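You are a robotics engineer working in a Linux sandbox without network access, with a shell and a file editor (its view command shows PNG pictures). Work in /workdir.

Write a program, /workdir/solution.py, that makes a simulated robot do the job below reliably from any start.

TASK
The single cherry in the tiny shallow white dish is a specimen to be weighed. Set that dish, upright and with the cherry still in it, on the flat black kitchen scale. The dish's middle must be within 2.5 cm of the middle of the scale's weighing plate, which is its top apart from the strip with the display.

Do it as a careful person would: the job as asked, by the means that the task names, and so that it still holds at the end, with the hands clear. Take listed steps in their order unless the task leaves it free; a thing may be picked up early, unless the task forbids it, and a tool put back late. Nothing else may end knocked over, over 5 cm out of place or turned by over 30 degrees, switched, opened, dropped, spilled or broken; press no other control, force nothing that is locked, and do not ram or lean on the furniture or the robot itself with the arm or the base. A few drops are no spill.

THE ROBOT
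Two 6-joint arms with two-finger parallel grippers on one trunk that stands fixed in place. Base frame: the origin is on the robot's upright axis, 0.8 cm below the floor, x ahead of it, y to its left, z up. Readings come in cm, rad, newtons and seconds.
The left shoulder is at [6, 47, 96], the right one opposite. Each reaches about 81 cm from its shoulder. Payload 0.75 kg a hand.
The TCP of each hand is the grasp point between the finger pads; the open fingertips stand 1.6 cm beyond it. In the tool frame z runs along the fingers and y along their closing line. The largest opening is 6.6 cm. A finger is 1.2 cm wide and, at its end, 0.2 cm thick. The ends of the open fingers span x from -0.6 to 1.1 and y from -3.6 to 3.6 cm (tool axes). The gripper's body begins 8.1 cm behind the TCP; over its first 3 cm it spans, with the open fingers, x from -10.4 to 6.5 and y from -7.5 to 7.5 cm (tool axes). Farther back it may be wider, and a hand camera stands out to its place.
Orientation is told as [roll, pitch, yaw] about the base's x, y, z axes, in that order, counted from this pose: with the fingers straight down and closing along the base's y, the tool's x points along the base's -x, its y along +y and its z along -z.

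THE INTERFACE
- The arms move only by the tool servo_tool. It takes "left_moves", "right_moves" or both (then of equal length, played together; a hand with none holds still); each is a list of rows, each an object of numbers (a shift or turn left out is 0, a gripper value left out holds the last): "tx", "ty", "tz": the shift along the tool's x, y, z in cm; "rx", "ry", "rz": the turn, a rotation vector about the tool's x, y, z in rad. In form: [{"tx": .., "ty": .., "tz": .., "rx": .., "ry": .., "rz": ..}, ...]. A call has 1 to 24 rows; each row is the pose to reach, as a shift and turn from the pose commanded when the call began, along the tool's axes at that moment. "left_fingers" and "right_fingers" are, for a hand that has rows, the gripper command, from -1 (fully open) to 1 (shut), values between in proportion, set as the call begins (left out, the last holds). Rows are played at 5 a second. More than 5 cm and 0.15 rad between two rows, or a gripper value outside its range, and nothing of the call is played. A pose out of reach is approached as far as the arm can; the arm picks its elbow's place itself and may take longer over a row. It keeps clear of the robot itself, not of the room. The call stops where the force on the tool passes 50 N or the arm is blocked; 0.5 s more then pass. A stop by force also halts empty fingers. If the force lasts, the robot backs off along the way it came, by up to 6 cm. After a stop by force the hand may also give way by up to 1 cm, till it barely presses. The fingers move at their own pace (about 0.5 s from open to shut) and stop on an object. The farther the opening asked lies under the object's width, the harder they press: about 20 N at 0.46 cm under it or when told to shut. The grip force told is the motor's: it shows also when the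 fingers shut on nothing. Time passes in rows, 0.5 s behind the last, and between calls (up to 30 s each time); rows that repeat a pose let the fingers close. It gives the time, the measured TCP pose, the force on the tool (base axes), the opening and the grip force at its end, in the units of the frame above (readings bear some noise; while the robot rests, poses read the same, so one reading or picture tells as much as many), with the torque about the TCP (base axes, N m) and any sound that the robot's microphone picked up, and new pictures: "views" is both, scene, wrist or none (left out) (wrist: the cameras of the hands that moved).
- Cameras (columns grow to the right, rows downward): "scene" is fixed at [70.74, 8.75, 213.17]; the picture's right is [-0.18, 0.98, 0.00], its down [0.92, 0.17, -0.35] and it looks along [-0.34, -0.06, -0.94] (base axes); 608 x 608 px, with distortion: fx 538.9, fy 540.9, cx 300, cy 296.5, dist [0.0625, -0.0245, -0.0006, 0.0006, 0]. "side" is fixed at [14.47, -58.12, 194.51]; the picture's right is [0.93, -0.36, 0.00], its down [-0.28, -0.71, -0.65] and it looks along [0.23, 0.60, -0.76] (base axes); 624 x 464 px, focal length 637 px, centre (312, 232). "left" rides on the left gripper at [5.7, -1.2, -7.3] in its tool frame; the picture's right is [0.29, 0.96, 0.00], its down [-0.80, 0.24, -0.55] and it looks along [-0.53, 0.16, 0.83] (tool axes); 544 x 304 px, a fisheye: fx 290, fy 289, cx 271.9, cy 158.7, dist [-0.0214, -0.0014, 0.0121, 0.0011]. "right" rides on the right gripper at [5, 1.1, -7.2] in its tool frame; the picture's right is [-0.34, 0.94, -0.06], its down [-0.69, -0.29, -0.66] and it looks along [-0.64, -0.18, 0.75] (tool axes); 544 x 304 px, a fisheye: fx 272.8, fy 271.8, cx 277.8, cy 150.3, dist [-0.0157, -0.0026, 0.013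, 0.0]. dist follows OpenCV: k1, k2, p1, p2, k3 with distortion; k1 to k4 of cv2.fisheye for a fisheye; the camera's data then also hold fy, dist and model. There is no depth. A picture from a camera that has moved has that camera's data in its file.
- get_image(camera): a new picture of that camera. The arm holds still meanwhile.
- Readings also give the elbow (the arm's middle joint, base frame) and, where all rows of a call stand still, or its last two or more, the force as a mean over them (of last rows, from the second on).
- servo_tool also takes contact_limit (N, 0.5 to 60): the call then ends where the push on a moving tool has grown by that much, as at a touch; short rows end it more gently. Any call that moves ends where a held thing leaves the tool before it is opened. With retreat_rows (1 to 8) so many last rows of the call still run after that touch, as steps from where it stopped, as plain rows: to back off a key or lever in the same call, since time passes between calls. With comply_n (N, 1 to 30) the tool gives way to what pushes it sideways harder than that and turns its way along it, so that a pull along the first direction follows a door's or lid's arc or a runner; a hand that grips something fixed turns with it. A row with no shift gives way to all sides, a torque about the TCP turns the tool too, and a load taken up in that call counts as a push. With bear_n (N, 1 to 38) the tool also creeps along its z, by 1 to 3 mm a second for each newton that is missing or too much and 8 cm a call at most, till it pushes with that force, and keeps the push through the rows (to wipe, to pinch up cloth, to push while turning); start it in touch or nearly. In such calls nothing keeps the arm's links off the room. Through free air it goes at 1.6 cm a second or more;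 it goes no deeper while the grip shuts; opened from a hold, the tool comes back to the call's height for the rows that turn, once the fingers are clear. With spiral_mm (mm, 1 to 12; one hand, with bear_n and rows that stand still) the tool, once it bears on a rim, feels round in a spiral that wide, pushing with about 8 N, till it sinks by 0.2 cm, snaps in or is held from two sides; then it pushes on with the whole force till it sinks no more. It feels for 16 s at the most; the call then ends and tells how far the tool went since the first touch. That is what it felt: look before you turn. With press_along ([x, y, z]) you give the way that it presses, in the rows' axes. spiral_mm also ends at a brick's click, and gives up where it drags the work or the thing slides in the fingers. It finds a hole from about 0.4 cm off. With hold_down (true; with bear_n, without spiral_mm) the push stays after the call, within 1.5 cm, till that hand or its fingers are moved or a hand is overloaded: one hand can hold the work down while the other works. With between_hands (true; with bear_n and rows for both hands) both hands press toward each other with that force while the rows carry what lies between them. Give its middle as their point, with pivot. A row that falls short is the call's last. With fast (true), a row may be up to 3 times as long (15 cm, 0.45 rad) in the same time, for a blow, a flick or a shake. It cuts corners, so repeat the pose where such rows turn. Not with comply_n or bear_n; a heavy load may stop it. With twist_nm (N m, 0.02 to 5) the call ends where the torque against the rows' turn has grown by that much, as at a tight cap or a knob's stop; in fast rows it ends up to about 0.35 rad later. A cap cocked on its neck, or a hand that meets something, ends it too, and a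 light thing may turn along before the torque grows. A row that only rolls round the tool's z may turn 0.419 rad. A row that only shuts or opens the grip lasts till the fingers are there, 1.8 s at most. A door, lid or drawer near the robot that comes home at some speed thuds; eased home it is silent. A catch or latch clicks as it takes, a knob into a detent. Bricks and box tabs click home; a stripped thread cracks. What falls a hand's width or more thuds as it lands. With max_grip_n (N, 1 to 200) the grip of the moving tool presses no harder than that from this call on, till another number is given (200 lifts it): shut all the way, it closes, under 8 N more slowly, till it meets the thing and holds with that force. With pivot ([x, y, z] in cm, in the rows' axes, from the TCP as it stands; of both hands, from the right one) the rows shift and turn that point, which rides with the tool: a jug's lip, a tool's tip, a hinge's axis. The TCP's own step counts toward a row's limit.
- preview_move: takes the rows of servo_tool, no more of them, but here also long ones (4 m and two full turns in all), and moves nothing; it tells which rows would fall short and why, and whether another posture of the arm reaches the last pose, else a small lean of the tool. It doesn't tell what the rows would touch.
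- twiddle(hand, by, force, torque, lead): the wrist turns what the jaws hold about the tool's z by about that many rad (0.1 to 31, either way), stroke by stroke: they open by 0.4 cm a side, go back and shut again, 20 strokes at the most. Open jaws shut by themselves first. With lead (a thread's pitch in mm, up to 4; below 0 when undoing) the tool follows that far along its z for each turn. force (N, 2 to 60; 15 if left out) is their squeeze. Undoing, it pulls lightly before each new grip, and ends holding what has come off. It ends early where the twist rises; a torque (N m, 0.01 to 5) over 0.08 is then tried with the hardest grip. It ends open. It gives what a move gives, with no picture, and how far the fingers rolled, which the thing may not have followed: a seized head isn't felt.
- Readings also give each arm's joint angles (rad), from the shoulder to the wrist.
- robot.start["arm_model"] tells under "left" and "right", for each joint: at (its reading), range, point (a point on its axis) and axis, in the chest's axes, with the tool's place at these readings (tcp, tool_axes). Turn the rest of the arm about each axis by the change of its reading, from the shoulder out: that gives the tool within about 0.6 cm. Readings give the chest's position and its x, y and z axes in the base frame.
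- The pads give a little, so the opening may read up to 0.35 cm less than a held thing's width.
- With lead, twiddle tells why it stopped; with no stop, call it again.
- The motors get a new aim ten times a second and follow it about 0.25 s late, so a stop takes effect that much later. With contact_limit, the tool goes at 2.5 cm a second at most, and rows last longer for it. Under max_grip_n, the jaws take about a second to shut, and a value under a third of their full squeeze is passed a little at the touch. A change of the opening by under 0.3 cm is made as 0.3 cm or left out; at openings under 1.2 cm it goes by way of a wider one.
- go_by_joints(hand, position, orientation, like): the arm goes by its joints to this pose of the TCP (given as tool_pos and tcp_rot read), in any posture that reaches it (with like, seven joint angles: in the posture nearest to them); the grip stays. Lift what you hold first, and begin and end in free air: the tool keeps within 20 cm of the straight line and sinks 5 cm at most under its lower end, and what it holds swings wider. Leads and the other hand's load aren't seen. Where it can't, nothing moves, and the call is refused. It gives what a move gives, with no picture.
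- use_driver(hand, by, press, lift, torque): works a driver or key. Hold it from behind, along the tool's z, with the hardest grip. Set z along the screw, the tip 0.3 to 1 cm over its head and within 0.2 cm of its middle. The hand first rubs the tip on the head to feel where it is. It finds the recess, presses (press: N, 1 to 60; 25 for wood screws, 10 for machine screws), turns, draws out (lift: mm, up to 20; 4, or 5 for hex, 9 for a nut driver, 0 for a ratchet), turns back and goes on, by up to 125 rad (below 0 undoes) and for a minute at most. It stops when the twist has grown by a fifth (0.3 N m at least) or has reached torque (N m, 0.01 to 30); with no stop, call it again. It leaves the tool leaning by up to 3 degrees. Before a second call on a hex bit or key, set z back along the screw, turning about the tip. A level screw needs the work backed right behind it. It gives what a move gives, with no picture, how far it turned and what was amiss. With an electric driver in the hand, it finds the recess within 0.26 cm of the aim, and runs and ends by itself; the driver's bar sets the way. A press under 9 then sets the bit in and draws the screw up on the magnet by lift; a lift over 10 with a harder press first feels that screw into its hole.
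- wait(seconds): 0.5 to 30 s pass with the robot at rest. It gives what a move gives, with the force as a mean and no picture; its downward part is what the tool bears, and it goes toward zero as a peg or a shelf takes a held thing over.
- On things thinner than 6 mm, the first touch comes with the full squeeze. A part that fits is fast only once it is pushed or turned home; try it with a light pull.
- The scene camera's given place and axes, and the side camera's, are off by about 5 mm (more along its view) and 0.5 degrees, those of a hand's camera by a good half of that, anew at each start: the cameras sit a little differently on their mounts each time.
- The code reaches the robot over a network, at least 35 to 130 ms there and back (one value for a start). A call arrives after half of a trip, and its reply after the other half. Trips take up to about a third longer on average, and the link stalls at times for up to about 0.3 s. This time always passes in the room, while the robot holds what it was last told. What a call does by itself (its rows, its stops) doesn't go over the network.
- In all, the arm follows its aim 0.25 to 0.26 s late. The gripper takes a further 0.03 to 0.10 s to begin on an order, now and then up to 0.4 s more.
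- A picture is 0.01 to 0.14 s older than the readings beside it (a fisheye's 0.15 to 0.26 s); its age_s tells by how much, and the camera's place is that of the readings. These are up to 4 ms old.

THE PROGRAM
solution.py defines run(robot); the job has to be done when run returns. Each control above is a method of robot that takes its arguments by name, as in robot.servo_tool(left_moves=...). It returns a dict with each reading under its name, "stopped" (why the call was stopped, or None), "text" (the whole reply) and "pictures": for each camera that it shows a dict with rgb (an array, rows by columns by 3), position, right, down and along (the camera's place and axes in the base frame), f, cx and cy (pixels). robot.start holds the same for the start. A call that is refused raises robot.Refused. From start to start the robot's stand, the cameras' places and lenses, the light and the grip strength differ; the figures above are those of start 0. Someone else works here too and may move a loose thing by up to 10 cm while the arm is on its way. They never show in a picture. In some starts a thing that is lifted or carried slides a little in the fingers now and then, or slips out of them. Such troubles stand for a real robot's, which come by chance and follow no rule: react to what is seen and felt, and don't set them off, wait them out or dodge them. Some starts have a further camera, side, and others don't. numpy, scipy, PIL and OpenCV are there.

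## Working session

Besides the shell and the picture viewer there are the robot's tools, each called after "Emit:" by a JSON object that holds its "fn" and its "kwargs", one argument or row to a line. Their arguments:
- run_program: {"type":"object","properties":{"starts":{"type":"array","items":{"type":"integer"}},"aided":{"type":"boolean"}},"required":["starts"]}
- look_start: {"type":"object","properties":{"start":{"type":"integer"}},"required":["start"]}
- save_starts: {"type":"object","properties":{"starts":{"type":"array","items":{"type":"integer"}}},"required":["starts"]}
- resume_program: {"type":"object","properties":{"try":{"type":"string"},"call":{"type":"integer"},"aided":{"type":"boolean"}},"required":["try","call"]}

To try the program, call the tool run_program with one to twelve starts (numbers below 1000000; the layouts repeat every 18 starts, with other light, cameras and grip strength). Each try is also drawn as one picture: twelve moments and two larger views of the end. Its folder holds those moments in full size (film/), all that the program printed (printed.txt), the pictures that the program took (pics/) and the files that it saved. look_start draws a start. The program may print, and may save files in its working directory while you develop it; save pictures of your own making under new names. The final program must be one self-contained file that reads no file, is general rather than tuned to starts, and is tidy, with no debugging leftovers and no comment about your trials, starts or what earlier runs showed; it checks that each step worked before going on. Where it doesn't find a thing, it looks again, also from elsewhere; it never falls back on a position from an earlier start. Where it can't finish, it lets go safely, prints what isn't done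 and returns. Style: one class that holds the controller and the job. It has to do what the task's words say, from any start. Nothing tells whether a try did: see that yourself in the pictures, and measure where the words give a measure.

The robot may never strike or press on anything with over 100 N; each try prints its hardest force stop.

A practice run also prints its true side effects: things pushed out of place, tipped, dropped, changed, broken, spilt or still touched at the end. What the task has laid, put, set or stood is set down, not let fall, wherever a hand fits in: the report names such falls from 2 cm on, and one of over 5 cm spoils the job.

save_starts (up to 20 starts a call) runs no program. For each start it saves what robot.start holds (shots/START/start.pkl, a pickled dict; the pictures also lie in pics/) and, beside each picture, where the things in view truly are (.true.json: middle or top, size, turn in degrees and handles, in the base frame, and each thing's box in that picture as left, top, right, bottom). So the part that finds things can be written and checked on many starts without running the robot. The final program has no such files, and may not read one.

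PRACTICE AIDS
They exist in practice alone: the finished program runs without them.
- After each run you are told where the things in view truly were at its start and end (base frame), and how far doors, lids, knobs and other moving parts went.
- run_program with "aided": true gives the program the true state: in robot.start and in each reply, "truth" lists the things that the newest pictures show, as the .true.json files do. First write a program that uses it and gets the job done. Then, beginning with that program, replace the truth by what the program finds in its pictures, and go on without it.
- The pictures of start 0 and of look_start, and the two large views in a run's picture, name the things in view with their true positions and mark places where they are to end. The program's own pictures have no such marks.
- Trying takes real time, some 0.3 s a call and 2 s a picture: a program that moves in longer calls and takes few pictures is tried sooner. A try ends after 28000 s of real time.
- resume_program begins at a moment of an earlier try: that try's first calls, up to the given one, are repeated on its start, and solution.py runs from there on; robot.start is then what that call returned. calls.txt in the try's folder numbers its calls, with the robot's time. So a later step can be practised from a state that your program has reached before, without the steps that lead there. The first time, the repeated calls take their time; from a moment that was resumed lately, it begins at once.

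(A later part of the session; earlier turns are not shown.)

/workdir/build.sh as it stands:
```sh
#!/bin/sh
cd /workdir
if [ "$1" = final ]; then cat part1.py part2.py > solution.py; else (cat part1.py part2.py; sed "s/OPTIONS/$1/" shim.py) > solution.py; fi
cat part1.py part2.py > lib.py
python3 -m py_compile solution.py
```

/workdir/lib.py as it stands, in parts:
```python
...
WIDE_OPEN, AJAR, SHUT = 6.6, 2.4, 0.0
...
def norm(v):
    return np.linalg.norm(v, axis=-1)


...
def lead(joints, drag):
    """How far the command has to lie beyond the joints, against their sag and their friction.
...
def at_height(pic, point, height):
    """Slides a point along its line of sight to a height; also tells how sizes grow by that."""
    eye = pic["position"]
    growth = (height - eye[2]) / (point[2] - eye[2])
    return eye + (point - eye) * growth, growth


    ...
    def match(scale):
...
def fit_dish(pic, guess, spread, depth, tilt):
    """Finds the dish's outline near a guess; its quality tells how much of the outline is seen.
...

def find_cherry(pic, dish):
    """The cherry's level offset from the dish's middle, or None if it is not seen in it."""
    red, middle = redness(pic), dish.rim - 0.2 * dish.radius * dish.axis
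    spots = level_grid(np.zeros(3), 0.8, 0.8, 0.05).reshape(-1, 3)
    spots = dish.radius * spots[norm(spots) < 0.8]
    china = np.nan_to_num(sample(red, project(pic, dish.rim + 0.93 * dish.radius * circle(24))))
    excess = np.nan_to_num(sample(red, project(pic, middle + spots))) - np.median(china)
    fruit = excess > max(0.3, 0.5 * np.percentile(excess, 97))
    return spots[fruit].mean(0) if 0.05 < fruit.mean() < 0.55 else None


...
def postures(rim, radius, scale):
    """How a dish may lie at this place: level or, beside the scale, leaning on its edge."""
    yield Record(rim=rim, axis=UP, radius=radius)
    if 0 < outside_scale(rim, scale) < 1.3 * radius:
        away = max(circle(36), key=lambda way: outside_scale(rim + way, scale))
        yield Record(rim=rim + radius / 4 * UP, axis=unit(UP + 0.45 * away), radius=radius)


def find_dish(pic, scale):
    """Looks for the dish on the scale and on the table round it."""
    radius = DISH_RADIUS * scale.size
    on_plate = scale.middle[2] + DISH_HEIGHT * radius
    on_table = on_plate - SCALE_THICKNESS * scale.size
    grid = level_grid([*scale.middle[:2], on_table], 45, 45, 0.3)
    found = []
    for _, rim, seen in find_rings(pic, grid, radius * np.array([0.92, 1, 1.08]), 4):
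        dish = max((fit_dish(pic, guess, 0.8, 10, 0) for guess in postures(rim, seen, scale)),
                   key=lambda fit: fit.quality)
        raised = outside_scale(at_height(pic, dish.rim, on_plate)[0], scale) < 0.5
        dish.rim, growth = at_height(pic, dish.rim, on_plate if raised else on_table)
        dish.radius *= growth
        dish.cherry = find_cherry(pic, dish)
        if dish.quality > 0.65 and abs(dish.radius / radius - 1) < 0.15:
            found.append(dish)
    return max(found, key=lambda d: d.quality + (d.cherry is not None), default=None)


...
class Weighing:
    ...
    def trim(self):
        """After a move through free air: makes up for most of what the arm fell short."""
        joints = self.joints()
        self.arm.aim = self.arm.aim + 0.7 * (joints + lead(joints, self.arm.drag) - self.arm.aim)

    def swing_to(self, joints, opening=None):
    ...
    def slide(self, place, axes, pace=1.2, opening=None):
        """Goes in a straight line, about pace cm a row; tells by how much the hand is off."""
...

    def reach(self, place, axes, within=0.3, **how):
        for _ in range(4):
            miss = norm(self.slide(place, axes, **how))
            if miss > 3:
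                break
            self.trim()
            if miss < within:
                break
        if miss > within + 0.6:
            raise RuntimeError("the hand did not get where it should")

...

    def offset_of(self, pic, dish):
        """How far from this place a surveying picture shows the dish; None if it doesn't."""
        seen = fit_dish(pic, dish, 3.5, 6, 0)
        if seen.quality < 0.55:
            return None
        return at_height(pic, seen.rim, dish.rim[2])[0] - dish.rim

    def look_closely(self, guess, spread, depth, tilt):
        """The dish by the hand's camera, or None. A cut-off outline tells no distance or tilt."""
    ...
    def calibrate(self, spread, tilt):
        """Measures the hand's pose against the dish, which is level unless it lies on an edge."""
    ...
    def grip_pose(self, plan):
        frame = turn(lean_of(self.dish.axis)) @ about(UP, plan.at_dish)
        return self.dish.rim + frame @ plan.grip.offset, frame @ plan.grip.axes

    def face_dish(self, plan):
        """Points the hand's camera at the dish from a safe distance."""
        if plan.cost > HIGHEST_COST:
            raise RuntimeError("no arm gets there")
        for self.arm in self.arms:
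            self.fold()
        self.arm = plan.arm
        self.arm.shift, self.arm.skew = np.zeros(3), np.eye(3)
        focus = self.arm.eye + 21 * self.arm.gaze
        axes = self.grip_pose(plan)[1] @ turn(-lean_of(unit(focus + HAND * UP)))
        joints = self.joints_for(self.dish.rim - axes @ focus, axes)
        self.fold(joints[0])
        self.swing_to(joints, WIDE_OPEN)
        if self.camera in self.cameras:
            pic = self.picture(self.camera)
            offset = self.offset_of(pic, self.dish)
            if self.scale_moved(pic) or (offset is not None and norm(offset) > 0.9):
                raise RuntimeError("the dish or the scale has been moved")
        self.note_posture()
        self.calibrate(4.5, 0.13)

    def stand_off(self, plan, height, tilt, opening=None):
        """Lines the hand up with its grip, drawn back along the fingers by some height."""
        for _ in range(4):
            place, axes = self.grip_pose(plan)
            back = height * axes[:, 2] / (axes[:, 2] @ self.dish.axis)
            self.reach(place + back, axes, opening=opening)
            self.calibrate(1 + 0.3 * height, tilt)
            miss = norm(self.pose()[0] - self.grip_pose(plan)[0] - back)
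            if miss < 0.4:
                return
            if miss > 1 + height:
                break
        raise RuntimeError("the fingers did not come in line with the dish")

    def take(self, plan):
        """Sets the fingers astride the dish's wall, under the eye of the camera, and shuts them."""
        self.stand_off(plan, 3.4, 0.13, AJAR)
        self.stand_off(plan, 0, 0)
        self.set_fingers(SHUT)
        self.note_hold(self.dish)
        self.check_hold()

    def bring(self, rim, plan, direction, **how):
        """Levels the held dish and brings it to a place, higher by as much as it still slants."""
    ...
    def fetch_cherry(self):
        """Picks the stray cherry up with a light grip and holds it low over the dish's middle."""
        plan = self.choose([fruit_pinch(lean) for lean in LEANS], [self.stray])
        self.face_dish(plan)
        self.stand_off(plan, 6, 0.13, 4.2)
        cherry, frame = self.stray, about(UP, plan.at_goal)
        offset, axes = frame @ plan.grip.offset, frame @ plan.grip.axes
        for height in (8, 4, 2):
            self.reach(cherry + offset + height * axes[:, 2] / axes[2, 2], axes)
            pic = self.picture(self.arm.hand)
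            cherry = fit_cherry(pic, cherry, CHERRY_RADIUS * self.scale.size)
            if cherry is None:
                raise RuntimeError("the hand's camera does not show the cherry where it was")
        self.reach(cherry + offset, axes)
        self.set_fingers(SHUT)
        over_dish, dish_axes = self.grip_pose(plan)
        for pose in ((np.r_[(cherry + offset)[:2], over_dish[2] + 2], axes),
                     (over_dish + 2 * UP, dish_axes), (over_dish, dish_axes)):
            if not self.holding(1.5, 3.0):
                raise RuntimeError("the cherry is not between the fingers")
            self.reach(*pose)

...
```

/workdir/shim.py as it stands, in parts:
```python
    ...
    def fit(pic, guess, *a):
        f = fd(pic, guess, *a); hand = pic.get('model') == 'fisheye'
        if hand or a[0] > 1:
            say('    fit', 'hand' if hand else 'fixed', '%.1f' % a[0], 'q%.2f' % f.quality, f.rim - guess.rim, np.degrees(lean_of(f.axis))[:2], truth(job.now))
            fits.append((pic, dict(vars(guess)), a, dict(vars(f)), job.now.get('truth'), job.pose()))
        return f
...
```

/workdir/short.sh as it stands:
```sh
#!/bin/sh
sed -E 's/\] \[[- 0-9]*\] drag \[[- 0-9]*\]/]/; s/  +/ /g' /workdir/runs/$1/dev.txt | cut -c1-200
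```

```bash
cd /workdir && sed -E 's/  +/ /g' runs/018_start2011/dev.txt | cut -c1-210 | sed -n '1,75p'
```

```text
start dish [62.3, -7.0, 108.2] 0 pan [61.5, 10.5, 108.9] -133.0
survey
 scene plate [ 61.63 10.38 109.18] dish [ 62.33 -7.24 109.71] r3.59 [-0.07 -0.4 0.91] q0.97 [-0.09 -0.17 0. ] None 
transfer
plan right side 1 lean 55 pick 14 put 67 [ 61.63 10.38 111.74] cost 176.0
plan right side 1 lean 45 pick 28 put 61 [ 51.08 1.01 109.81] cost 12.7
face_dish
 t16.8 l 4 [ 28.06 47.12 120.52] err [ 0.08 0.07 -0.29] [-2 3 7 6 0 -6] drag [ 0 -1 -1] F6 o 6.6 g0 
 t18.4 r 4 [ 28.11 -46.87 120.51] err [ 0.13 0.1 -0.3 ] [ 1 1 9 4 -6 1] drag [ 0 -1 -1] F6 o 6.6 g0 
 t21.1 r 10 [ 22.88 -33.02 120.9 ] err [-0.03 -0.06 0.09] [ 14 8 -11 -18 16 10] drag [ 1 -1 -1] F7 o 6.6 g0 
 t25.1 r 16 [ 51.98 -11.84 114.62] err [-0.25 0.07 0.33] [ 3 -4 -6 2 12 -4] drag [-1 1 -1] F22 o 6.6 g0 cherry [62.3, -7.0, 108.6] 
 fit fixed 3.5 q0.97 [-0. -0. 0.] [23.85 -4.21] 
 fit hand 4.5 q0.88 [ 0.1 0.6 -1.25] [-3.62 -0.71] 
 fit hand 4.5 q0.37 [-2.53 -0.26 -0.66] [12.76 -2.25] 
 fit hand 4.5 q0.89 [ 0.1 0.6 -1.25] [-3.66 -0.72] 
 cal [-0.02 -0.99 1.04] [-2.12 -1.08 2.87]
plan left side -1 lean 55 pick -65 put -41 [ 61.63 10.38 111.74] cost 121.3
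plan right side 1 lean 50 pick 57 put 62 [ 50.33 1.76 109.81] cost 11.8
take
 t33.7 r 10 [ 56.37 -7.49 111.98] err [0.02 0.13 0.17] [ 1 2 -7 0 0 4] drag [-1 1 -1] F29 o 2.44 g0 
 fit hand 2.0 q0.85 [-0.25 -0.41 -0.39] [-0.87 1.74] 
 cal [ 0.12 -0.64 1.24] [-1.09 -2.68 2.45]
 t35.5 r 2 [ 56.25 -7.95 111.62] err [0.04 0.02 0.02] [ 0 1 -2 0 0 0] drag [-1 1 -1] F29 o 2.44 g0 
 fit hand 2.0 q0.85 [-0.02 -0.13 0.01] [0.08 0.1 ] 
 cal [ 0.14 -0.51 1.22] [-1.01 -2.67 2.35]
 t38.1 r 6 [ 59.42 -5.22 109.07] err [ 0.1 -0.11 0.85] [ -1 -3 -15 -4 4 -2] drag [ 1 1 -1] F33 o 2.44 g0 dish [63.1, -6.4, 108.2] 0 cherry [63.0, -6.4, 108.6] 
 t39.3 r 2 [ 59.44 -5.14 109.06] err [ 0.12 -0.03 0.84] [ -1 -2 -14 -1 0 -1] drag [1 1 1] F13 o 2.48 g2 dish [63.1, -6.3, 108.2] 0 cherry [63.1, -6.3, 108.6] 
 t40.4 r 2 [ 59.46 -5.05 109.03] err [0.14 0.06 0.81] [ 0 -3 -9 -2 -9 0] drag [1 1 1] F25 o 2.52 g1 dish [63.1, -6.3, 108.2] 1 
 t41.6 r 2 [ 59.24 -5.11 108.98] err [-0.08 0. 0.76] [ 1 -7 -5 -2 0 -1] drag [1 1 1] F22 o 2.52 g2 dish [63.0, -6.3, 108.5] 6 cherry [62.8, -6.3, 109.0] 
 fit hand 1.0 q0.75 [0.83 0.88 0.02] [-0.01 -0.01] cherry [62.6, -6.4, 109.0] 
 cal [-0.7 -1.39 1.2 ] [-1.02 -2.68 2.37]
!! transfer RuntimeError('the fingers did not come in line with the dish')
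set_down
withdraw
 t44.3 r 7 [ 57.46 -5.95 110.13] err [ 0.03 0.06 -2.3 ] [-1 15 30 6 -2 2] drag [ 1 -1 1] F30 o 2.44 g0 dish [61.4, -7.0, 108.2] 0 cherry [60.6, -8.4, 108.6] 
 t45.9 r 4 [ 57.46 -5.92 111.6 ] err [ 0.03 0.09 -0.83] [ 0 17 -14 0 21 0] drag [ 1 -1 -1] F8 o 2.44 g0 
 t48.0 r 7 [ 52.77 -10.39 119.2 ] err [-0.06 -0. -0.1 ] [ 0 0 2 4 1 -2] drag [-1 -1 1] F29 o 2.44 g0 
 t51.8 r 12 [ 23.82 -33.59 120.42] err [ 0.25 0.21 -0.39] [ 4 0 15 -4 -19 7] drag [-1 -1 1] F16 o 2.44 g0 
survey
 scene plate [ 61.63 10.37 109.2 ] dish [ 61.43 -7.12 109.73] r3.46 [-0. 0. 1.] q0.98 [-0.9 -1.42 0. ] None 
transfer
plan left side -1 lean 55 pick -66 put -41 [ 61.63 10.37 111.67] cost 115.0
plan right side 1 lean 50 pick 57 put 61 [ 50.93 1.13 109.74] cost 14.1
face_dish
 t67.6 r 4 [ 24.74 -35.78 120.59] err [-0.12 -0.07 -0.22] [-12 -4 10 14 -1 -9] drag [-1 -1 -1] F11 o 2.44 g0 
 t71.3 r 12 [ 53.84 -14.64 116.23] err [-0.13 -0.2 0.55] [-1 -7 -5 -2 7 1] drag [ 1 1 -1] F24 o 6.6 g0 
 fit fixed 3.5 q0.98 [ 0. 0.01 -0.09] [-0. -0.] 
 fit hand 4.5 q0.86 [-0.45 -0.49 -1.6 ] [-4.17 -0.11] 
 fit hand 4.5 q0.48 [ 0.59 0.5 -4.24] [ 17.77 -18.52] 
 fit hand 4.5 q0.87 [-0.46 -0.5 -1.59] [-4.17 -0.03] 
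 cal [ 0.46 -0.07 1.06] [-0.92 -3.41 2.22]
plan left side -1 lean 55 pick -66 put -41 [ 61.63 10.37 111.67] cost 115.0
plan right side 1 lean 50 pick 57 put 54 [ 50.93 1.13 109.74] cost 11.2
take
 t78.8 r 8 [ 55.05 -8.54 111.96] err [-0. 0.02 0.08] [ 0 1 -5 -2 4 1] drag [ 1 1 -1] F26 o 2.4 g0 
 fit hand 2.0 q0.85 [-0.06 0.16 0.04] [ 0.21 -0.5 ] 
 cal [ 0.55 -0.21 1.08] [-1.22 -2.99 2.37]
 t81.5 r 6 [ 58.22 -5.48 109.12] err [ 0.16 -0.08 0.66] [ -3 2 -22 4 12 -8] drag [ 1 1 -1] F23 o 2.4 g0 dish [61.8, -6.6, 108.2] 0 cherry [61.0, -8.0, 108.7] 
 t82.6 r 2 [ 58.22 -5.4 109. ] err [ 0.16 -0. 0.54] [ -1 0 -12 -1 0 -4] drag [1 0 1] F28 o 2.44 g1 cherry [61.0, -8.0, 108.6] 
 t83.8 r 2 [ 58.09 -5.46 109.01] err [ 0.03 -0.06 0.55] [ 1 -6 0 -10 -4 11] drag [1 0 1] F30 o 2.48 g1 dish [61.8, -6.6, 108.4] 4 cherry [60.9, -8.1, 108.7] 
 t84.9 r 2 [ 58.03 -5.47 108.91] err [-0.03 -0.07 0.45] [ 1 -9 7 -8 -9 3] drag [0 1 1] F27 o 2.48 g2 dish [61.7, -6.7, 108.5] 7 cherry [60.8, -8.1, 108.8] 
 fit hand 1.0 q0.79 [ 0.5 0.48 -0.15] [-0.01 -0.01] 
 cal [ 0.05 -0.69 1.23] [-1.23 -2.99 2.38]
 t86.6 r 2 [ 58.43 -5. 108.45] err [-0.13 -0.08 0.14] [-1 -1 -5 5 14 -3] drag [ 0 1 -1] F32 o 2.4 g0 dish [61.6, -6.7, 108.8] 12 cherry [60.9, -8.2, 108.9] 
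 fit hand 1.0 q0.60 [ 0.33 0.2 -0.04] [-0.01 -0.01] dish [61.7, -6.7, 108.8] 12
 cal [-0.27 -0.89 1.27] [-1.24 -2.99 2.39]
 t88.4 r 2 [ 58.73 -4.82 108.43] err [-0.16 -0.1 0.16] [ 0 -9 11 4 -1 -5] drag [ 0 1 -1] F32 o 2.44 g0 dish [61.8, -6.6, 108.4] 4 cherry [61.2, -8.2, 108.7] 
 fit hand 1.0 q0.75 [-0.28 -0.24 0.08] [-0.01 -0.01] 
 cal [ 0.01 -0.65 1.19] [-1.25 -2.99 2.4 ]
 t92.1 r 12 [ 59.03 -4.82 108.48] err [0.3 0. 0.05] [ 0 7 -11 -8 -3 4] drag [ 0 1 -1] F12 o 1.12 g7 dish [61.6, -6.5, 108.7] 10 cherry [60.9, -8.1, 108.9] 
 fit hand 1.8 q0.64 [-0.54 -0.03 0.44] [-0.34 -9.75] 
carry
 t94.8 r 6 [ 57.82 -5.63 110.17] err [ 0.05 0.45 -1.98] [ 5 14 28 0 -12 7] drag [-1 -1 -1] F10 o 0.72 g8 dish [60.1, -7.8, 109.9] 3 cherry [59.2, -9.1, 110.3] 
 t96.6 r 5 [ 57.82 -5.94 111.91] err [ 0.05 0.14 -0.24] [ 0 15 -23 3 11 3] drag [-1 -1 -1] F11 o 0.72 g8 dish [60.1, -8.1, 111.6] 2 cherry [59.2, -9.4, 112.0] 
 fit hand 1.8 q0.83 [-0.08 -0.58 -0.19] [0.21 2.19] dish [60.1, -8.1, 111.7] 2
```

```bash
cd /workdir && cat > desc.py <<'E'
import glob,re,sys,numpy as np,collections
def vec(s): return np.array([float(x) for x in re.findall(r'-?\d+\.?\d*',s)])
cnt=collections.Counter(); n=0
for d in sorted(sum((glob.glob(p) for p in sys.argv[1:]),[])):
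    try: L=open(d+'/dev.txt').read().split('\n')
    except: continue
    phase=None; seq=[]; dish=None; lean=None; d0=None
    def flush(tag):
        global seq
        if seq and phase in('take','carry'):
            cnt[phase,len(seq)]+=1
            if len(seq)>2: print(d[5:],phase,'lean',lean,[(round(float(np.linalg.norm(e)),2),float(e[2])) for e in seq])
        seq=[]
    for l in L:
        m=re.match(r'plan .* lean (\d+)',l)
        if m: lean=m[1]
        m=re.match(r'\s+t[\d.]+ [lr] (\d+) \[.*?\] err \[(.*?)\]',l)
        if m and phase=='take' and m[1]=='12' and float(re.search(r' o ([\d.]+)',l)[1])<2:
            n+=1
            if np.linalg.norm(dish-d0)>0.15: print('   ',d[5:],'lean',lean,'dish moved before the grip',(dish-d0).round(1))
        if m: seq.append(vec(m[2]))
        else: flush(l)
        k=re.search(r' dish \[([-\d., ]+,[-\d., ]+)\]',l)
        if k: dish=vec(k[1])
        if l in('take','carry','set_down','withdraw','face_dish','survey'):
            phase=l; d0=dish
print(sorted(cnt.items()),n,'grips')
E
python3 desc.py 'runs/00[6-9]_*' 'runs/01[348]_*'
```

```text
013_start15 take lean 50 [(0.4, 0.33), (0.37, 0.32), (0.34, 0.3), (0.33, 0.29)]
013_start15 carry lean 50 [(1.25, -1.12), (0.51, -0.3), (0.11, -0.01)]
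013_start28 take lean 45 [(0.32, 0.32), (0.5, -0.48), (0.09, 0.08)]
018_start2011 take lean 50 [(0.86, 0.85), (0.85, 0.84), (0.82, 0.81), (0.76, 0.76)]
018_start2011 take lean 50 [(0.68, 0.66), (0.56, 0.54), (0.55, 0.55), (0.46, 0.45)]
    018_start2011 lean 50 dish moved before the grip [0.4 0.4 0.2]
[(('carry', 1), 130), (('carry', 2), 13), (('carry', 3), 1), (('take', 1), 163), (('take', 2), 15), (('take', 3), 1), (('take', 4), 3)] 18 grips
```

```bash
cd /workdir && python3 - <<'E'
def sub(p,old,new):
    assert p.count(old)==1,old
    return p.replace(old,new)
p=open('part1.py').read()
p=sub(p,'''postures(rim, seen, scale)),
                   key=lambda fit: fit.quality)''','''postures(rim, seen, scale)),
                   key=lambda fit: fit.quality + fit.axis[2] / 2)''')
open('part1.py','w').write(p)
p=open('part2.py').read()
p=sub(p,'''        self.arm.aim = self.arm.aim + 0.7 * (joints + lead(joints, self.arm.drag) - self.arm.aim)
''','''        change = 0.7 * (joints + lead(joints, self.arm.drag) - self.arm.aim)
        self.arm.aim = self.arm.aim + change
        return change
''')
p=sub(p,'''    def reach(self, place, axes, within=0.3, **how):
        for _ in range(4):
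            miss = norm(self.slide(place, axes, **how))
            if miss > 3:
                break
            self.trim()
            if miss < within:
                break
        if miss > within + 0.6:
''','''    def reach(self, place, axes, within=0.3, tries=3, **how):
        """Slides to a pose and trims. Where that doesn't help, as in a touch, it is undone."""
        trimmed = np.zeros(6)
        for _ in range(tries):
            miss = norm(self.slide(place, axes, **how))
            if miss > 3:
                break
            trimmed += self.trim()
            if miss < within:
                return
        self.arm.aim = self.arm.aim - trimmed
        if miss > within + 0.6:
''')
p=sub(p,'''    def stand_off(self, plan, height, tilt, opening=None):
        """Lines the hand up with its grip, drawn back along the fingers by some height."""
        for _ in range(4):
            place, axes = self.grip_pose(plan)
            back = height * axes[:, 2] / (axes[:, 2] @ self.dish.axis)
            self.reach(place + back, axes, opening=opening)
            self.calibrate(1 + 0.3 * height, tilt)
''','''    def stand_off(self, plan, height, opening=None):
        """Lines the hand up over its grip: from afar along the fingers, from near straight up."""
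        afar = height > 1
        for _ in range(4):
            place, axes = self.grip_pose(plan)
            way = axes[:, 2] if afar else self.dish.axis
            back = height * way / (way @ self.dish.axis)
            self.reach(place + back, axes, opening=opening)
            self.calibrate(1 + 0.3 * height, 0.13 * afar)
''')
p=sub(p,'''        """Sets the fingers astride the dish's wall, under the eye of the camera, and shuts them."""
        self.stand_off(plan, 3.4, 0.13, AJAR)
        self.stand_off(plan, 0, 0)
''','''        """Sets the fingers astride the dish's wall, under the eye of the camera, and shuts them.

        The last bit goes straight down, so that a finger that meets the rim doesn't drag the dish.
        """
        self.stand_off(plan, 3.4, AJAR)
        self.stand_off(plan, 0.8)
        self.reach(*self.grip_pose(plan), within=0.25, tries=2)
''')
p=sub(p,"self.stand_off(plan, 6, 0.13, 4.2)","self.stand_off(plan, 6, 4.2)")
old='''    def offset_of(self, pic, dish):
        """How far from this place a surveying picture shows the dish; None if it doesn't."""
        seen = fit_dish(pic, dish, 3.5, 6, 0)
        if seen.quality < 0.55:
            return None
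        return at_height(pic, seen.rim, dish.rim[2])[0] - dish.rim

'''
p=sub(p,old,'').replace('self.offset_of(','offset_of(')
open('part2.py','w').write(p)
p=open('part1.py').read()
p=sub(p,'def find_cherry(pic, dish):','''def offset_of(pic, dish):
    """How far from this place a fixed camera's picture shows the dish; None if it doesn't."""
    seen = fit_dish(pic, dish, 3.5, 6, 0)
    if seen.quality < 0.55:
        return None
    return at_height(pic, seen.rim, dish.rim[2])[0] - dish.rim


def find_cherry(pic, dish):''')
open('part1.py','w').write(p)
E
./build.sh; awk 'length>100' lib.py
```

```text
(no output)
```

Emit:
{"fn": "run_program", "kwargs": {
  "starts": [2011,15,3118,31416,987654,1003],
  "aided": true
}}

```text
start 2011: the program ran to its end; ended at 120 s after 57 calls; force stops 0; side effects: none; picture: runs/019_start2011/film.png
truly, at the start (base frame, cm): salt dish middle [62.3, -7.0, 108.2], turned 79.0 degrees; kitchen scale pan top [61.5, 10.5, 108.9], turned -133.0 degrees; kitchen scale tare button middle [49.3, 13.8, 109.1], slid to -0.0 (shut 0.0, open 0.2); postcard middle [64.5, 26.9, 107.0], turned -43.0 degrees; postcard middle [71.4, 32.7, 113.1], turned -43.0 degrees; postcard middle [72.2, 33.6, 113.1], turned -43.0 degrees; postcard rack middle [72.3, 33.6, 111.1], turned -133.0 degrees; postcard middle [73.1, 34.6, 113.1], turned -43.0 degrees
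truly, at the end (base frame, cm): salt dish middle [61.8, 10.2, 110.2], turned 49.0 degrees; kitchen scale pan top [61.5, 10.5, 108.9], turned -133.0 degrees; kitchen scale tare button middle [49.3, 13.8, 109.1], slid to -0.0 (shut 0.0, open 0.2); postcard middle [64.5, 26.9, 107.0], turned -43.0 degrees; kitchen scale middle [60.1, 11.8, 108.0], turned -133.0 degrees
truly, parts that move: kitchen scale tare button slides from 0 (shut) to 2 (open) mm: -0 at the start, -0 to -0 on the way, -0 at the end; sideboard cutlery drawer slides from 0 (shut) to 323 (open) mm: 0 at the start, 0 to 0 on the way, 0 at the end; seed booklet cover turns from 0 (shut) to 175 (open) degrees: 0 at the start, 0 to 0 on the way, 0 at the end; receipt book cover turns from 0 (shut) to 175 (open) degrees: -0 at the start, -0 to -0 on the way, -0 at the end; stamp book cover turns from 0 (shut) to 175 (open) degrees: 0 at the start, 0 to 0 on the way, 0 at the end
Done: the dish is 0.4 cm from the middle of the plate, with its cherry.

start 15: the program ran to its end; ended at 60 s after 31 calls; force stops 0; side effects: none; picture: runs/019_start15/film.png
truly, at the start (base frame, cm): salt dish middle [42.8, -10.4, 104.9], turned 27.0 degrees; kitchen scale pan top [55.5, 0.4, 105.5], turned 175.0 degrees; strawberry middle [38.7, -28.8, 106.8], turned 28.0 degrees; russet apple middle [50.3, -50.6, 107.0], turned 155.0 degrees; half baguette middle [53.3, -45.2, 117.4]; strawberry middle [41.1, -28.5, 105.6], turned -62.0 degrees; strawberry middle [38.1, -26.3, 105.8], turned 29.0 degrees; half baguette middle [54.6, -52.7, 117.1]; strawberry middle [43.4, -27.9, 106.5], turned -108.0 degrees; dessert bowl middle [40.6, -26.0, 106.7], turned 138.0 degrees; half baguette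 middle [54.8, -48.9, 121.8]; strawberry middle [40.8, -26.0, 106.4], turned 117.0 degrees; glass fruit bowl middle [54.6, -50.9, 109.4], turned 54.0 degrees; strawberry middle [37.8, -23.7, 106.9], turned 79.0 degrees; strawberry middle [43.2, -25.6, 105.6], turned -62.0 degrees; strawberry middle [40.1, -23.5, 105.7], turned 167.0 degrees
truly, at the end (base frame, cm): salt dish middle [55.9, 0.3, 106.7], turned 65.0 degrees; kitchen scale pan top [55.5, 0.4, 105.5], turned 175.0 degrees; strawberry middle [38.7, -28.8, 106.8], turned 28.0 degrees; strawberry middle [37.8, -23.7, 106.9], turned 79.0 degrees; strawberry middle [38.1, -26.3, 105.8], turned 29.0 degrees; dessert bowl middle [40.6, -26.0, 106.7], turned 138.0 degrees; strawberry middle [40.8, -26.0, 106.4], turned 117.0 degrees; strawberry middle [41.1, -28.5, 105.6], turned -62.0 degrees; strawberry middle [40.1, -23.5, 105.7], turned 167.0 degrees; strawberry middle [43.4, -27.9, 106.5], turned -108.0 degrees; strawberry middle [42.6, -23.2, 106.4], turned 122.0 degrees; strawberry middle [43.2, -25.6, 105.6], turned -62.0 degrees; strawberry middle [52.5, -27.1, 106.4], turned -43.0 degrees; half baguette middle [53.3, -45.2, 117.4]; strawberry middle [53.5, -29.5, 105.8], turned 48.0 degrees; strawberry middle [54.7, -32.0, 106.7], turned 170.0 degrees
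truly, parts that move: kitchen scale tare button slides from 0 (shut) to 2 (open) mm: -0 at the start, -0 to -0 on the way, -0 at the end; sideboard cutlery drawer slides from 0 (shut) to 309 (open) mm: 30.6 at the start, 30.6 to 30.6 on the way, 30.6 at the end
Done: the dish is 0.3 cm from the middle of the plate, with its cherry.

start 3118: the program ran to its end; ended at 56 s after 29 calls; force stops 0; side effects: none; picture: runs/019_start3118/film.png
truly, at the start (base frame, cm): salt dish middle [55.9, 4.5, 104.2], turned 79.0 degrees; kitchen scale pan top [55.2, 21.1, 104.9], turned -133.0 degrees; kitchen scale tare button middle [43.6, 24.3, 105.0], slid to -0.0 (shut 0.0, open 0.2); postcard middle [58.2, 36.7, 103.1], turned -43.0 degrees; postcard middle [64.7, 42.2, 108.8], turned -43.0 degrees; kitchen scale middle [53.9, 22.4, 104.0], turned -133.0 degrees; postcard middle [65.6, 43.1, 108.8], turned -43.0 degrees; postcard middle [66.4, 44.0, 108.8], turned -43.0 degrees; postcard rack middle [65.6, 43.1, 107.0], turned -133.0 degrees; memo pencil middle [67.9, 59.7, 129.0], turned -133.0 degrees; seed booklet cover middle [72.6, 47.7, 109.5], turned to 0.0 degrees (shut 0.0, open 175.0); seed booklet middle [73.0, 47.4, 109.5], turned -133.0 degrees; receipt book cover middle [74.6, 45.8, 110.1], turned to -0.0 degrees (shut 0.0, open 175.0)
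truly, at the end (base frame, cm): salt dish middle [55.6, 21.3, 106.1], turned 99.0 degrees; kitchen scale pan top [55.2, 21.1, 104.9], turned -133.0 degrees; kitchen scale tare button middle [43.6, 24.3, 105.0], slid to -0.0 (shut 0.0, open 0.2); kitchen scale middle [53.9, 22.4, 104.0], turned -133.0 degrees; cherry middle [55.1, 22.7, 106.4], turned -117.0 degrees; postcard middle [58.2, 36.7, 103.1], turned -43.0 degrees
truly, parts that move: kitchen scale tare button slides from 0 (shut) to 2 (open) mm: -0 at the start, -0 to -0 on the way, -0 at the end; seed booklet cover turns from 0 (shut) to 175 (open) degrees: 0 at the start, 0 to 0 on the way, 0 at the end; receipt book cover turns from 0 (shut) to 175 (open) degrees: -0 at the start, -0 to -0 on the way, -0 at the end
Done: the dish is 0.3 cm from the middle of the plate, with its cherry.

start 31416: the program ran to its end; ended at 153 s after 66 calls; force stops 0; side effects: none; picture: runs/019_start31416/film.png
truly, at the start (base frame, cm): salt dish middle [62.7, -4.6, 96.9], turned 78.0 degrees; kitchen scale pan top [62.2, 11.0, 97.6], turned -134.0 degrees; kitchen scale tare button middle [51.3, 14.1, 97.7], slid to -0.0 (shut 0.0, open 0.2); kitchen scale middle [60.9, 12.2, 96.7], turned -134.0 degrees; cherry middle [62.7, -4.6, 97.3], turned -134.0 degrees
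truly, at the end (base frame, cm): salt dish middle [62.2, 10.8, 98.7], turned 51.0 degrees; kitchen scale pan top [62.2, 11.0, 97.6], turned -134.0 degrees; kitchen scale tare button middle [51.3, 14.1, 97.7], slid to -0.0 (shut 0.0, open 0.2)
truly, parts that move: kitchen scale tare button slides from 0 (shut) to 2 (open) mm: -0 at the start, -0 to -0 on the way, -0 at the end; sideboard cutlery drawer slides from 0 (shut) to 289 (open) mm: 0 at the start, 0 to 0 on the way, 0 at the end; seed booklet cover turns from 0 (shut) to 175 (open) degrees: 0 at the start, 0 to 0 on the way, 0 at the end; receipt book cover turns from 0 (shut) to 175 (open) degrees: -0 at the start, -0 to -0 on the way, -0 at the end
Done: the dish is 0.3 cm from the middle of the plate, with its cherry.

start 987654: the program ran to its end; ended at 58 s after 30 calls; force stops 0; side effects: none; picture: runs/019_start987654/film.png
truly, at the start (base frame, cm): salt dish middle [52.0, 0.5, 105.8], turned 77.0 degrees; kitchen scale pan top [51.8, 17.5, 106.5], turned -135.0 degrees; kitchen scale tare button middle [40.1, 21.1, 106.6], slid to -0.0 (shut 0.0, open 0.2); postcard middle [55.3, 33.2, 104.6], turned -45.0 degrees; postcard middle [62.1, 38.6, 110.5], turned -45.0 degrees; postcard middle [63.0, 39.5, 110.5], turned -45.0 degrees; postcard middle [63.9, 40.4, 110.5], turned -45.0 degrees; postcard rack middle [63.0, 39.5, 108.6], turned -135.0 degrees; kitchen scale middle [50.5, 18.8, 105.5], turned -135.0 degrees; seed booklet cover middle [70.3, 44.0, 111.2], turned to 0.0 degrees (shut 0.0, open 175.0); seed booklet middle [70.7, 43.6, 111.2], turned -135.0 degrees; receipt book cover middle [72.3, 42.0, 111.8], turned to -0.0 degrees (shut 0.0, open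 175.0); receipt book middle [72.7, 41.7, 111.9], turned -135.0 degrees; stamp book cover middle [74.1, 40.1, 112.5], turned to 0.0 degrees (shut 0.0, open 175.0)
truly, at the end (base frame, cm): salt dish middle [51.4, 17.5, 107.7], turned 101.0 degrees; kitchen scale pan top [51.8, 17.5, 106.5], turned -135.0 degrees; kitchen scale tare button middle [40.1, 21.1, 106.6], slid to -0.0 (shut 0.0, open 0.2); cherry middle [50.3, 18.5, 108.0], turned -108.0 degrees; kitchen scale middle [50.5, 18.8, 105.5], turned -135.0 degrees; postcard middle [55.3, 33.2, 104.6], turned -45.0 degrees; postcard middle [62.1, 38.6, 110.5], turned -45.0 degrees; postcard middle [63.0, 39.5, 110.5], turned -45.0 degrees; postcard middle [63.9, 40.4, 110.5], turned -45.0 degrees; postcard rack middle [63.0, 39.5, 108.6], turned -135.0 degrees
truly, parts that move: kitchen scale tare button slides from 0 (shut) to 2 (open) mm: -0 at the start, -0 to -0 on the way, -0 at the end; seed booklet cover turns from 0 (shut) to 175 (open) degrees: 0 at the start, 0 to 0 on the way, 0 at the end; receipt book cover turns from 0 (shut) to 175 (open) degrees: -0 at the start, -0 to -0 on the way, -0 at the end; stamp book cover turns from 0 (shut) to 175 (open) degrees: 0 at the start, 0 to 0 on the way, 0 at the end; sideboard cutlery drawer slides from 0 (shut) to 313 (open) mm: 0 at the start, 0 to 0 on the way, 0 at the end
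Done: the dish is 0.5 cm from the middle of the plate, with its cherry.

start 1003: the program ran to its end; ended at 120 s after 57 calls; force stops 0; side effects: none; picture: runs/019_start1003/film.png
truly, at the start (base frame, cm): salt dish middle [62.3, -7.0, 108.2], turned 79.0 degrees; kitchen scale pan top [61.5, 10.5, 108.9], turned -133.0 degrees; kitchen scale tare button middle [49.3, 13.8, 109.1], slid to -0.0 (shut 0.0, open 0.2); postcard middle [64.5, 26.9, 107.0], turned -43.0 degrees; postcard middle [71.4, 32.7, 113.1], turned -43.0 degrees; postcard middle [72.2, 33.6, 113.1], turned -43.0 degrees; postcard rack middle [72.3, 33.6, 111.1], turned -133.0 degrees; postcard middle [73.1, 34.6, 113.1], turned -43.0 degrees
truly, at the end (base frame, cm): salt dish middle [61.6, 10.9, 110.2], turned 88.0 degrees; kitchen scale pan top [61.5, 10.5, 108.9], turned -133.0 degrees; kitchen scale tare button middle [49.3, 13.8, 109.1], slid to -0.0 (shut 0.0, open 0.2); postcard middle [64.5, 26.9, 107.0], turned -43.0 degrees; kitchen scale middle [60.1, 11.8, 108.0], turned -133.0 degrees
truly, parts that move: kitchen scale tare button slides from 0 (shut) to 2 (open) mm: -0 at the start, -0 to -0 on the way, -0 at the end; sideboard cutlery drawer slides from 0 (shut) to 323 (open) mm: 0 at the start, 0 to 0 on the way, 0 at the end
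Done: the dish is 0.3 cm from the middle of the plate, with its cherry.
```

```bash
cd /workdir && python3 desc.py 'runs/019_*'; python3 slides.py 'runs/019_*'; for s in 2011 3118 987654; do echo == $s; ./short.sh 019_start$s | awk '/^plan/{p=$0} /^take/{if(!n++){f=1; print p}} /^set_down/{f=0} f' | grep -v "cal " | cut -c1-150 | head -14; done; echo == 31416; ./short.sh 019_start31416 | grep -E "^plan|scene|!!" | cut -c1-130
```

```text
    019_start2011 lean 50 dish moved before the grip [-0.2 -0.1  0.1]
019_start2011 take lean 50 [(0.34, 0.26), (0.29, 0.23), (0.27, 0.24)]
[(('carry', 1), 27), (('take', 1), 19), (('take', 2), 8), (('take', 3), 1)] 9 grips
019_start15 t+7 dz -0.5 lean 50 o 0.73 0.73 cherry ahead/toward fingers [-0.  -0.3] after [ 0.2 -0.3] fresh
019_start2011 t+3 dz -0.4 lean 50 o 0.68 0.68 cherry ahead/toward fingers [-1.   0.2] after [-1.   0.1] fresh
9 grips
== 2011
plan right side 1 lean 50 pick 57 put 54 [ 51.09 1.08 109.72] cost 11.3
take
 t32.8 r 7 [ 55.95 -8.67 112.08] err [ 0.04 -0.1 0.07] F22 o 2.44 g0 
 fit hand 2.0 q0.86 [-0.08 0.14 -0.21] [-0.04 0.38] 
 t35.5 r 6 [ 59.18 -5.35 109.15] err [ 0.2 0.09 -0.09] F35 o 2.44 g0 
 fit hand 1.2 q0.78 [ 0.04 0. -0.04] [ 0. -0.] 
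 t37.4 r 2 [ 58.99 -5.22 108.66] err [-0.03 0.22 0.26] F38 o 2.44 g0 dish [62.2, -7.0, 108.2] 0 cherry [62.2, -7.0, 108.6] 
 t38.5 r 2 [ 58.89 -5.32 108.63] err [-0.13 0.12 0.23] F38 o 2.44 g1 dish [62.1, -7.1, 108.3] 2 cherry [62.1, -7.1, 108.7] 
 t41.7 r 12 [ 58.97 -5.41 108.87] err [ 0.08 -0.09 0.24] F20 o 0.64 g4 dish [61.7, -7.7, 108.5] 5 cherry [61.6, -7.6, 108.8] 
 fit hand 1.8 q0.71 [-0.76 -0.67 0.17] [ 0.52 -5.14] 
carry
 t44.4 r 6 [ 58.02 -6.04 112.77] err [-0.01 -0.02 0.17] F12 o 0.64 g4 dish [60.6, -8.1, 112.1] 3 cherry [59.8, -8.9, 112.4] 
 fit hand 1.8 q0.67 [-0.01 -0.01 -0.05] [2.85 1.21] 
 t48.5 r 13 [ 48.42 3.17 112.39] err [ 0.13 -0.04 -0.11] F22 o 0.64 g4 dish [50.8, 1.1, 111.5] 1 cherry [50.1, 0.3, 111.9] 
== 3118
plan left side -1 lean 40 pick -63 put -29 [ 54.09 20.2 106.62] cost -0.9
take
 t26.4 l 9 [ 51.96 4.73 108.13] err [ 0.03 -0.18 -0.01] F26 o 2.44 g0 
 fit hand 2.0 q0.81 [-0.18 -0.06 0.1 ] [ 0.03 -0.1 ] 
 t28.8 l 5 [ 54.1 2.78 105.5 ] err [ 0.15 0.14 -0.13] F29 o 2.44 g0 cherry [56.2, 4.7, 104.6] 
 fit hand 1.2 q0.64 [0.02 0.06 0.09] [-0.01 -0.01] 
 t30.6 l 2 [ 54.03 2.72 105.05] err [0.06 0.02 0.13] F31 o 2.44 g0 cherry [56.4, 4.8, 104.6] 
 t34.9 l 12 [ 54. 2.75 104.79] err [-0.03 0.03 -0.26] F29 o 0.56 g6 dish [56.4, 4.1, 104.3] 2 cherry [56.7, 5.6, 104.7] 
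 fit hand 1.8 q0.49 [ 0.44 -0.39 0.11] [-0.31 -1.39] 
carry
 t37.6 l 6 [ 53.34 3.06 108.3 ] err [-0.22 -0.07 -0.15] F35 o 0.56 g6 dish [55.7, 4.4, 107.7] 0 cherry [56.1, 5.9, 108.1] 
 fit hand 1.8 q0.56 [ 0.02 0.09 -0.03] [0.63 0.53] 
 t42.0 l 14 [ 53.91 18.02 108.31] err [-0.03 -0. -0.16] F22 o 0.56 g5 dish [55.0, 20.5, 107.5] 1 cherry [54.5, 21.9, 107.9] 
 fit hand 1.8 q0.61 [ 0. -0.02 0.03] [0.24 0.2 ] 
== 987654
plan left side -1 lean 40 pick -60 put -33 [ 51.61 17.56 108.45] cost -1.2
take
 t26.4 l 8 [ 46.86 1.42 110.62] err [ 0.08 -0.17 0.21] F21 o 2.38 g0 
 fit hand 2.0 q0.67 [0.03 0.13 0. ] [-0.34 -0.26] 
 t28.9 l 5 [ 49.18 -0.39 107.71] err [ 0.05 -0.05 -0.08] F28 o 2.38 g0 
 fit hand 1.2 q0.55 [-0. -0.02 0.1 ] [-0.01 -0.01] 
 t30.7 l 2 [ 49.26 -0.32 107.15] err [0.13 0.03 0.06] F32 o 2.38 g0 
 t33.9 l 12 [ 49.23 -0.28 107.24] err [-0.03 0.04 0.09] F19 o 0.5 g5 dish [51.8, 0.6, 105.9] 2 cherry [51.9, 0.6, 106.3] 
 fit hand 1.8 q0.52 [-0.17 0.08 0.11] [-1.15 -2.3 ] 
carry
 t36.7 l 6 [ 49.27 -0.45 110.57] err [-0.13 -0.09 -0.32] F36 o 0.5 g5 dish [51.9, 0.6, 109.1] 1 cherry [51.9, 0.6, 109.4] 
 fit hand 1.8 q0.55 [-0.16 0.09 0.09] [-1.4 0.64] 
 t41.2 l 15 [ 50.42 15.65 110.59] err [ 0.01 0. -0.15] F23 o 0.43 g4 dish [52.5, 17.6, 109.4] 3 cherry [51.3, 18.7, 109.7] 
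 fit hand 1.8 q0.49 [ 0.29 -0. -0.14] [-1.26 -2.24] 
== 31416
 scene plate [61.26 11.85 97.85] dish [61.77 -3.95 98.33] r3.13 [-0. -0. 1.] q0.98 [0.08 0.22 0. ] None 
plan left side -1 lean 55 pick -57 put -32 [ 61.26 11.85 100.09] cost 5.3
plan left side -1 lean 55 pick -64 put -32 [ 61.26 11.85 100.09] cost 18.0
plan right side 1 lean 45 pick 52 put 45 [53.52 1.3 98.35] cost 9.9
 scene plate [61.26 11.87 97.82] dish [61.77 -3.93 98.3 ] r3.13 [-0. -0. 1.] q0.97 [0.06 0.24 0. ] None 
plan left side -1 lean 55 pick -64 put -32 [ 61.26 11.87 100.06] cost 19.7
plan right side 1 lean 45 pick 52 put 52 [54.27 1.32 98.32] cost 10.7
plan left side -1 lean 55 pick -64 put -32 [ 61.26 11.87 100.06] cost 19.7
plan right side 1 lean 45 pick 52 put 52 [54.27 1.32 98.32] cost 8.9
 scene plate [61.27 11.89 97.79] dish [54.48 1.52 98.27] r3.11 [ 0. -0. 1.] q0.98 [-0.98 -0.63 0. ] None 
plan left side 1 lean 40 pick 7 put -25 [ 61.27 11.89 100.02] cost 3.7
plan left side 1 lean 40 pick 7 put -25 [ 61.27 11.89 100.02] cost 1.6
 scene plate [61.26 11.84 97.87] dish [ 61.24 11.5 100.08] r3.11 [ 0. -0. 1.] q0.98 [-1.21 -0.3 0. ] None 
```

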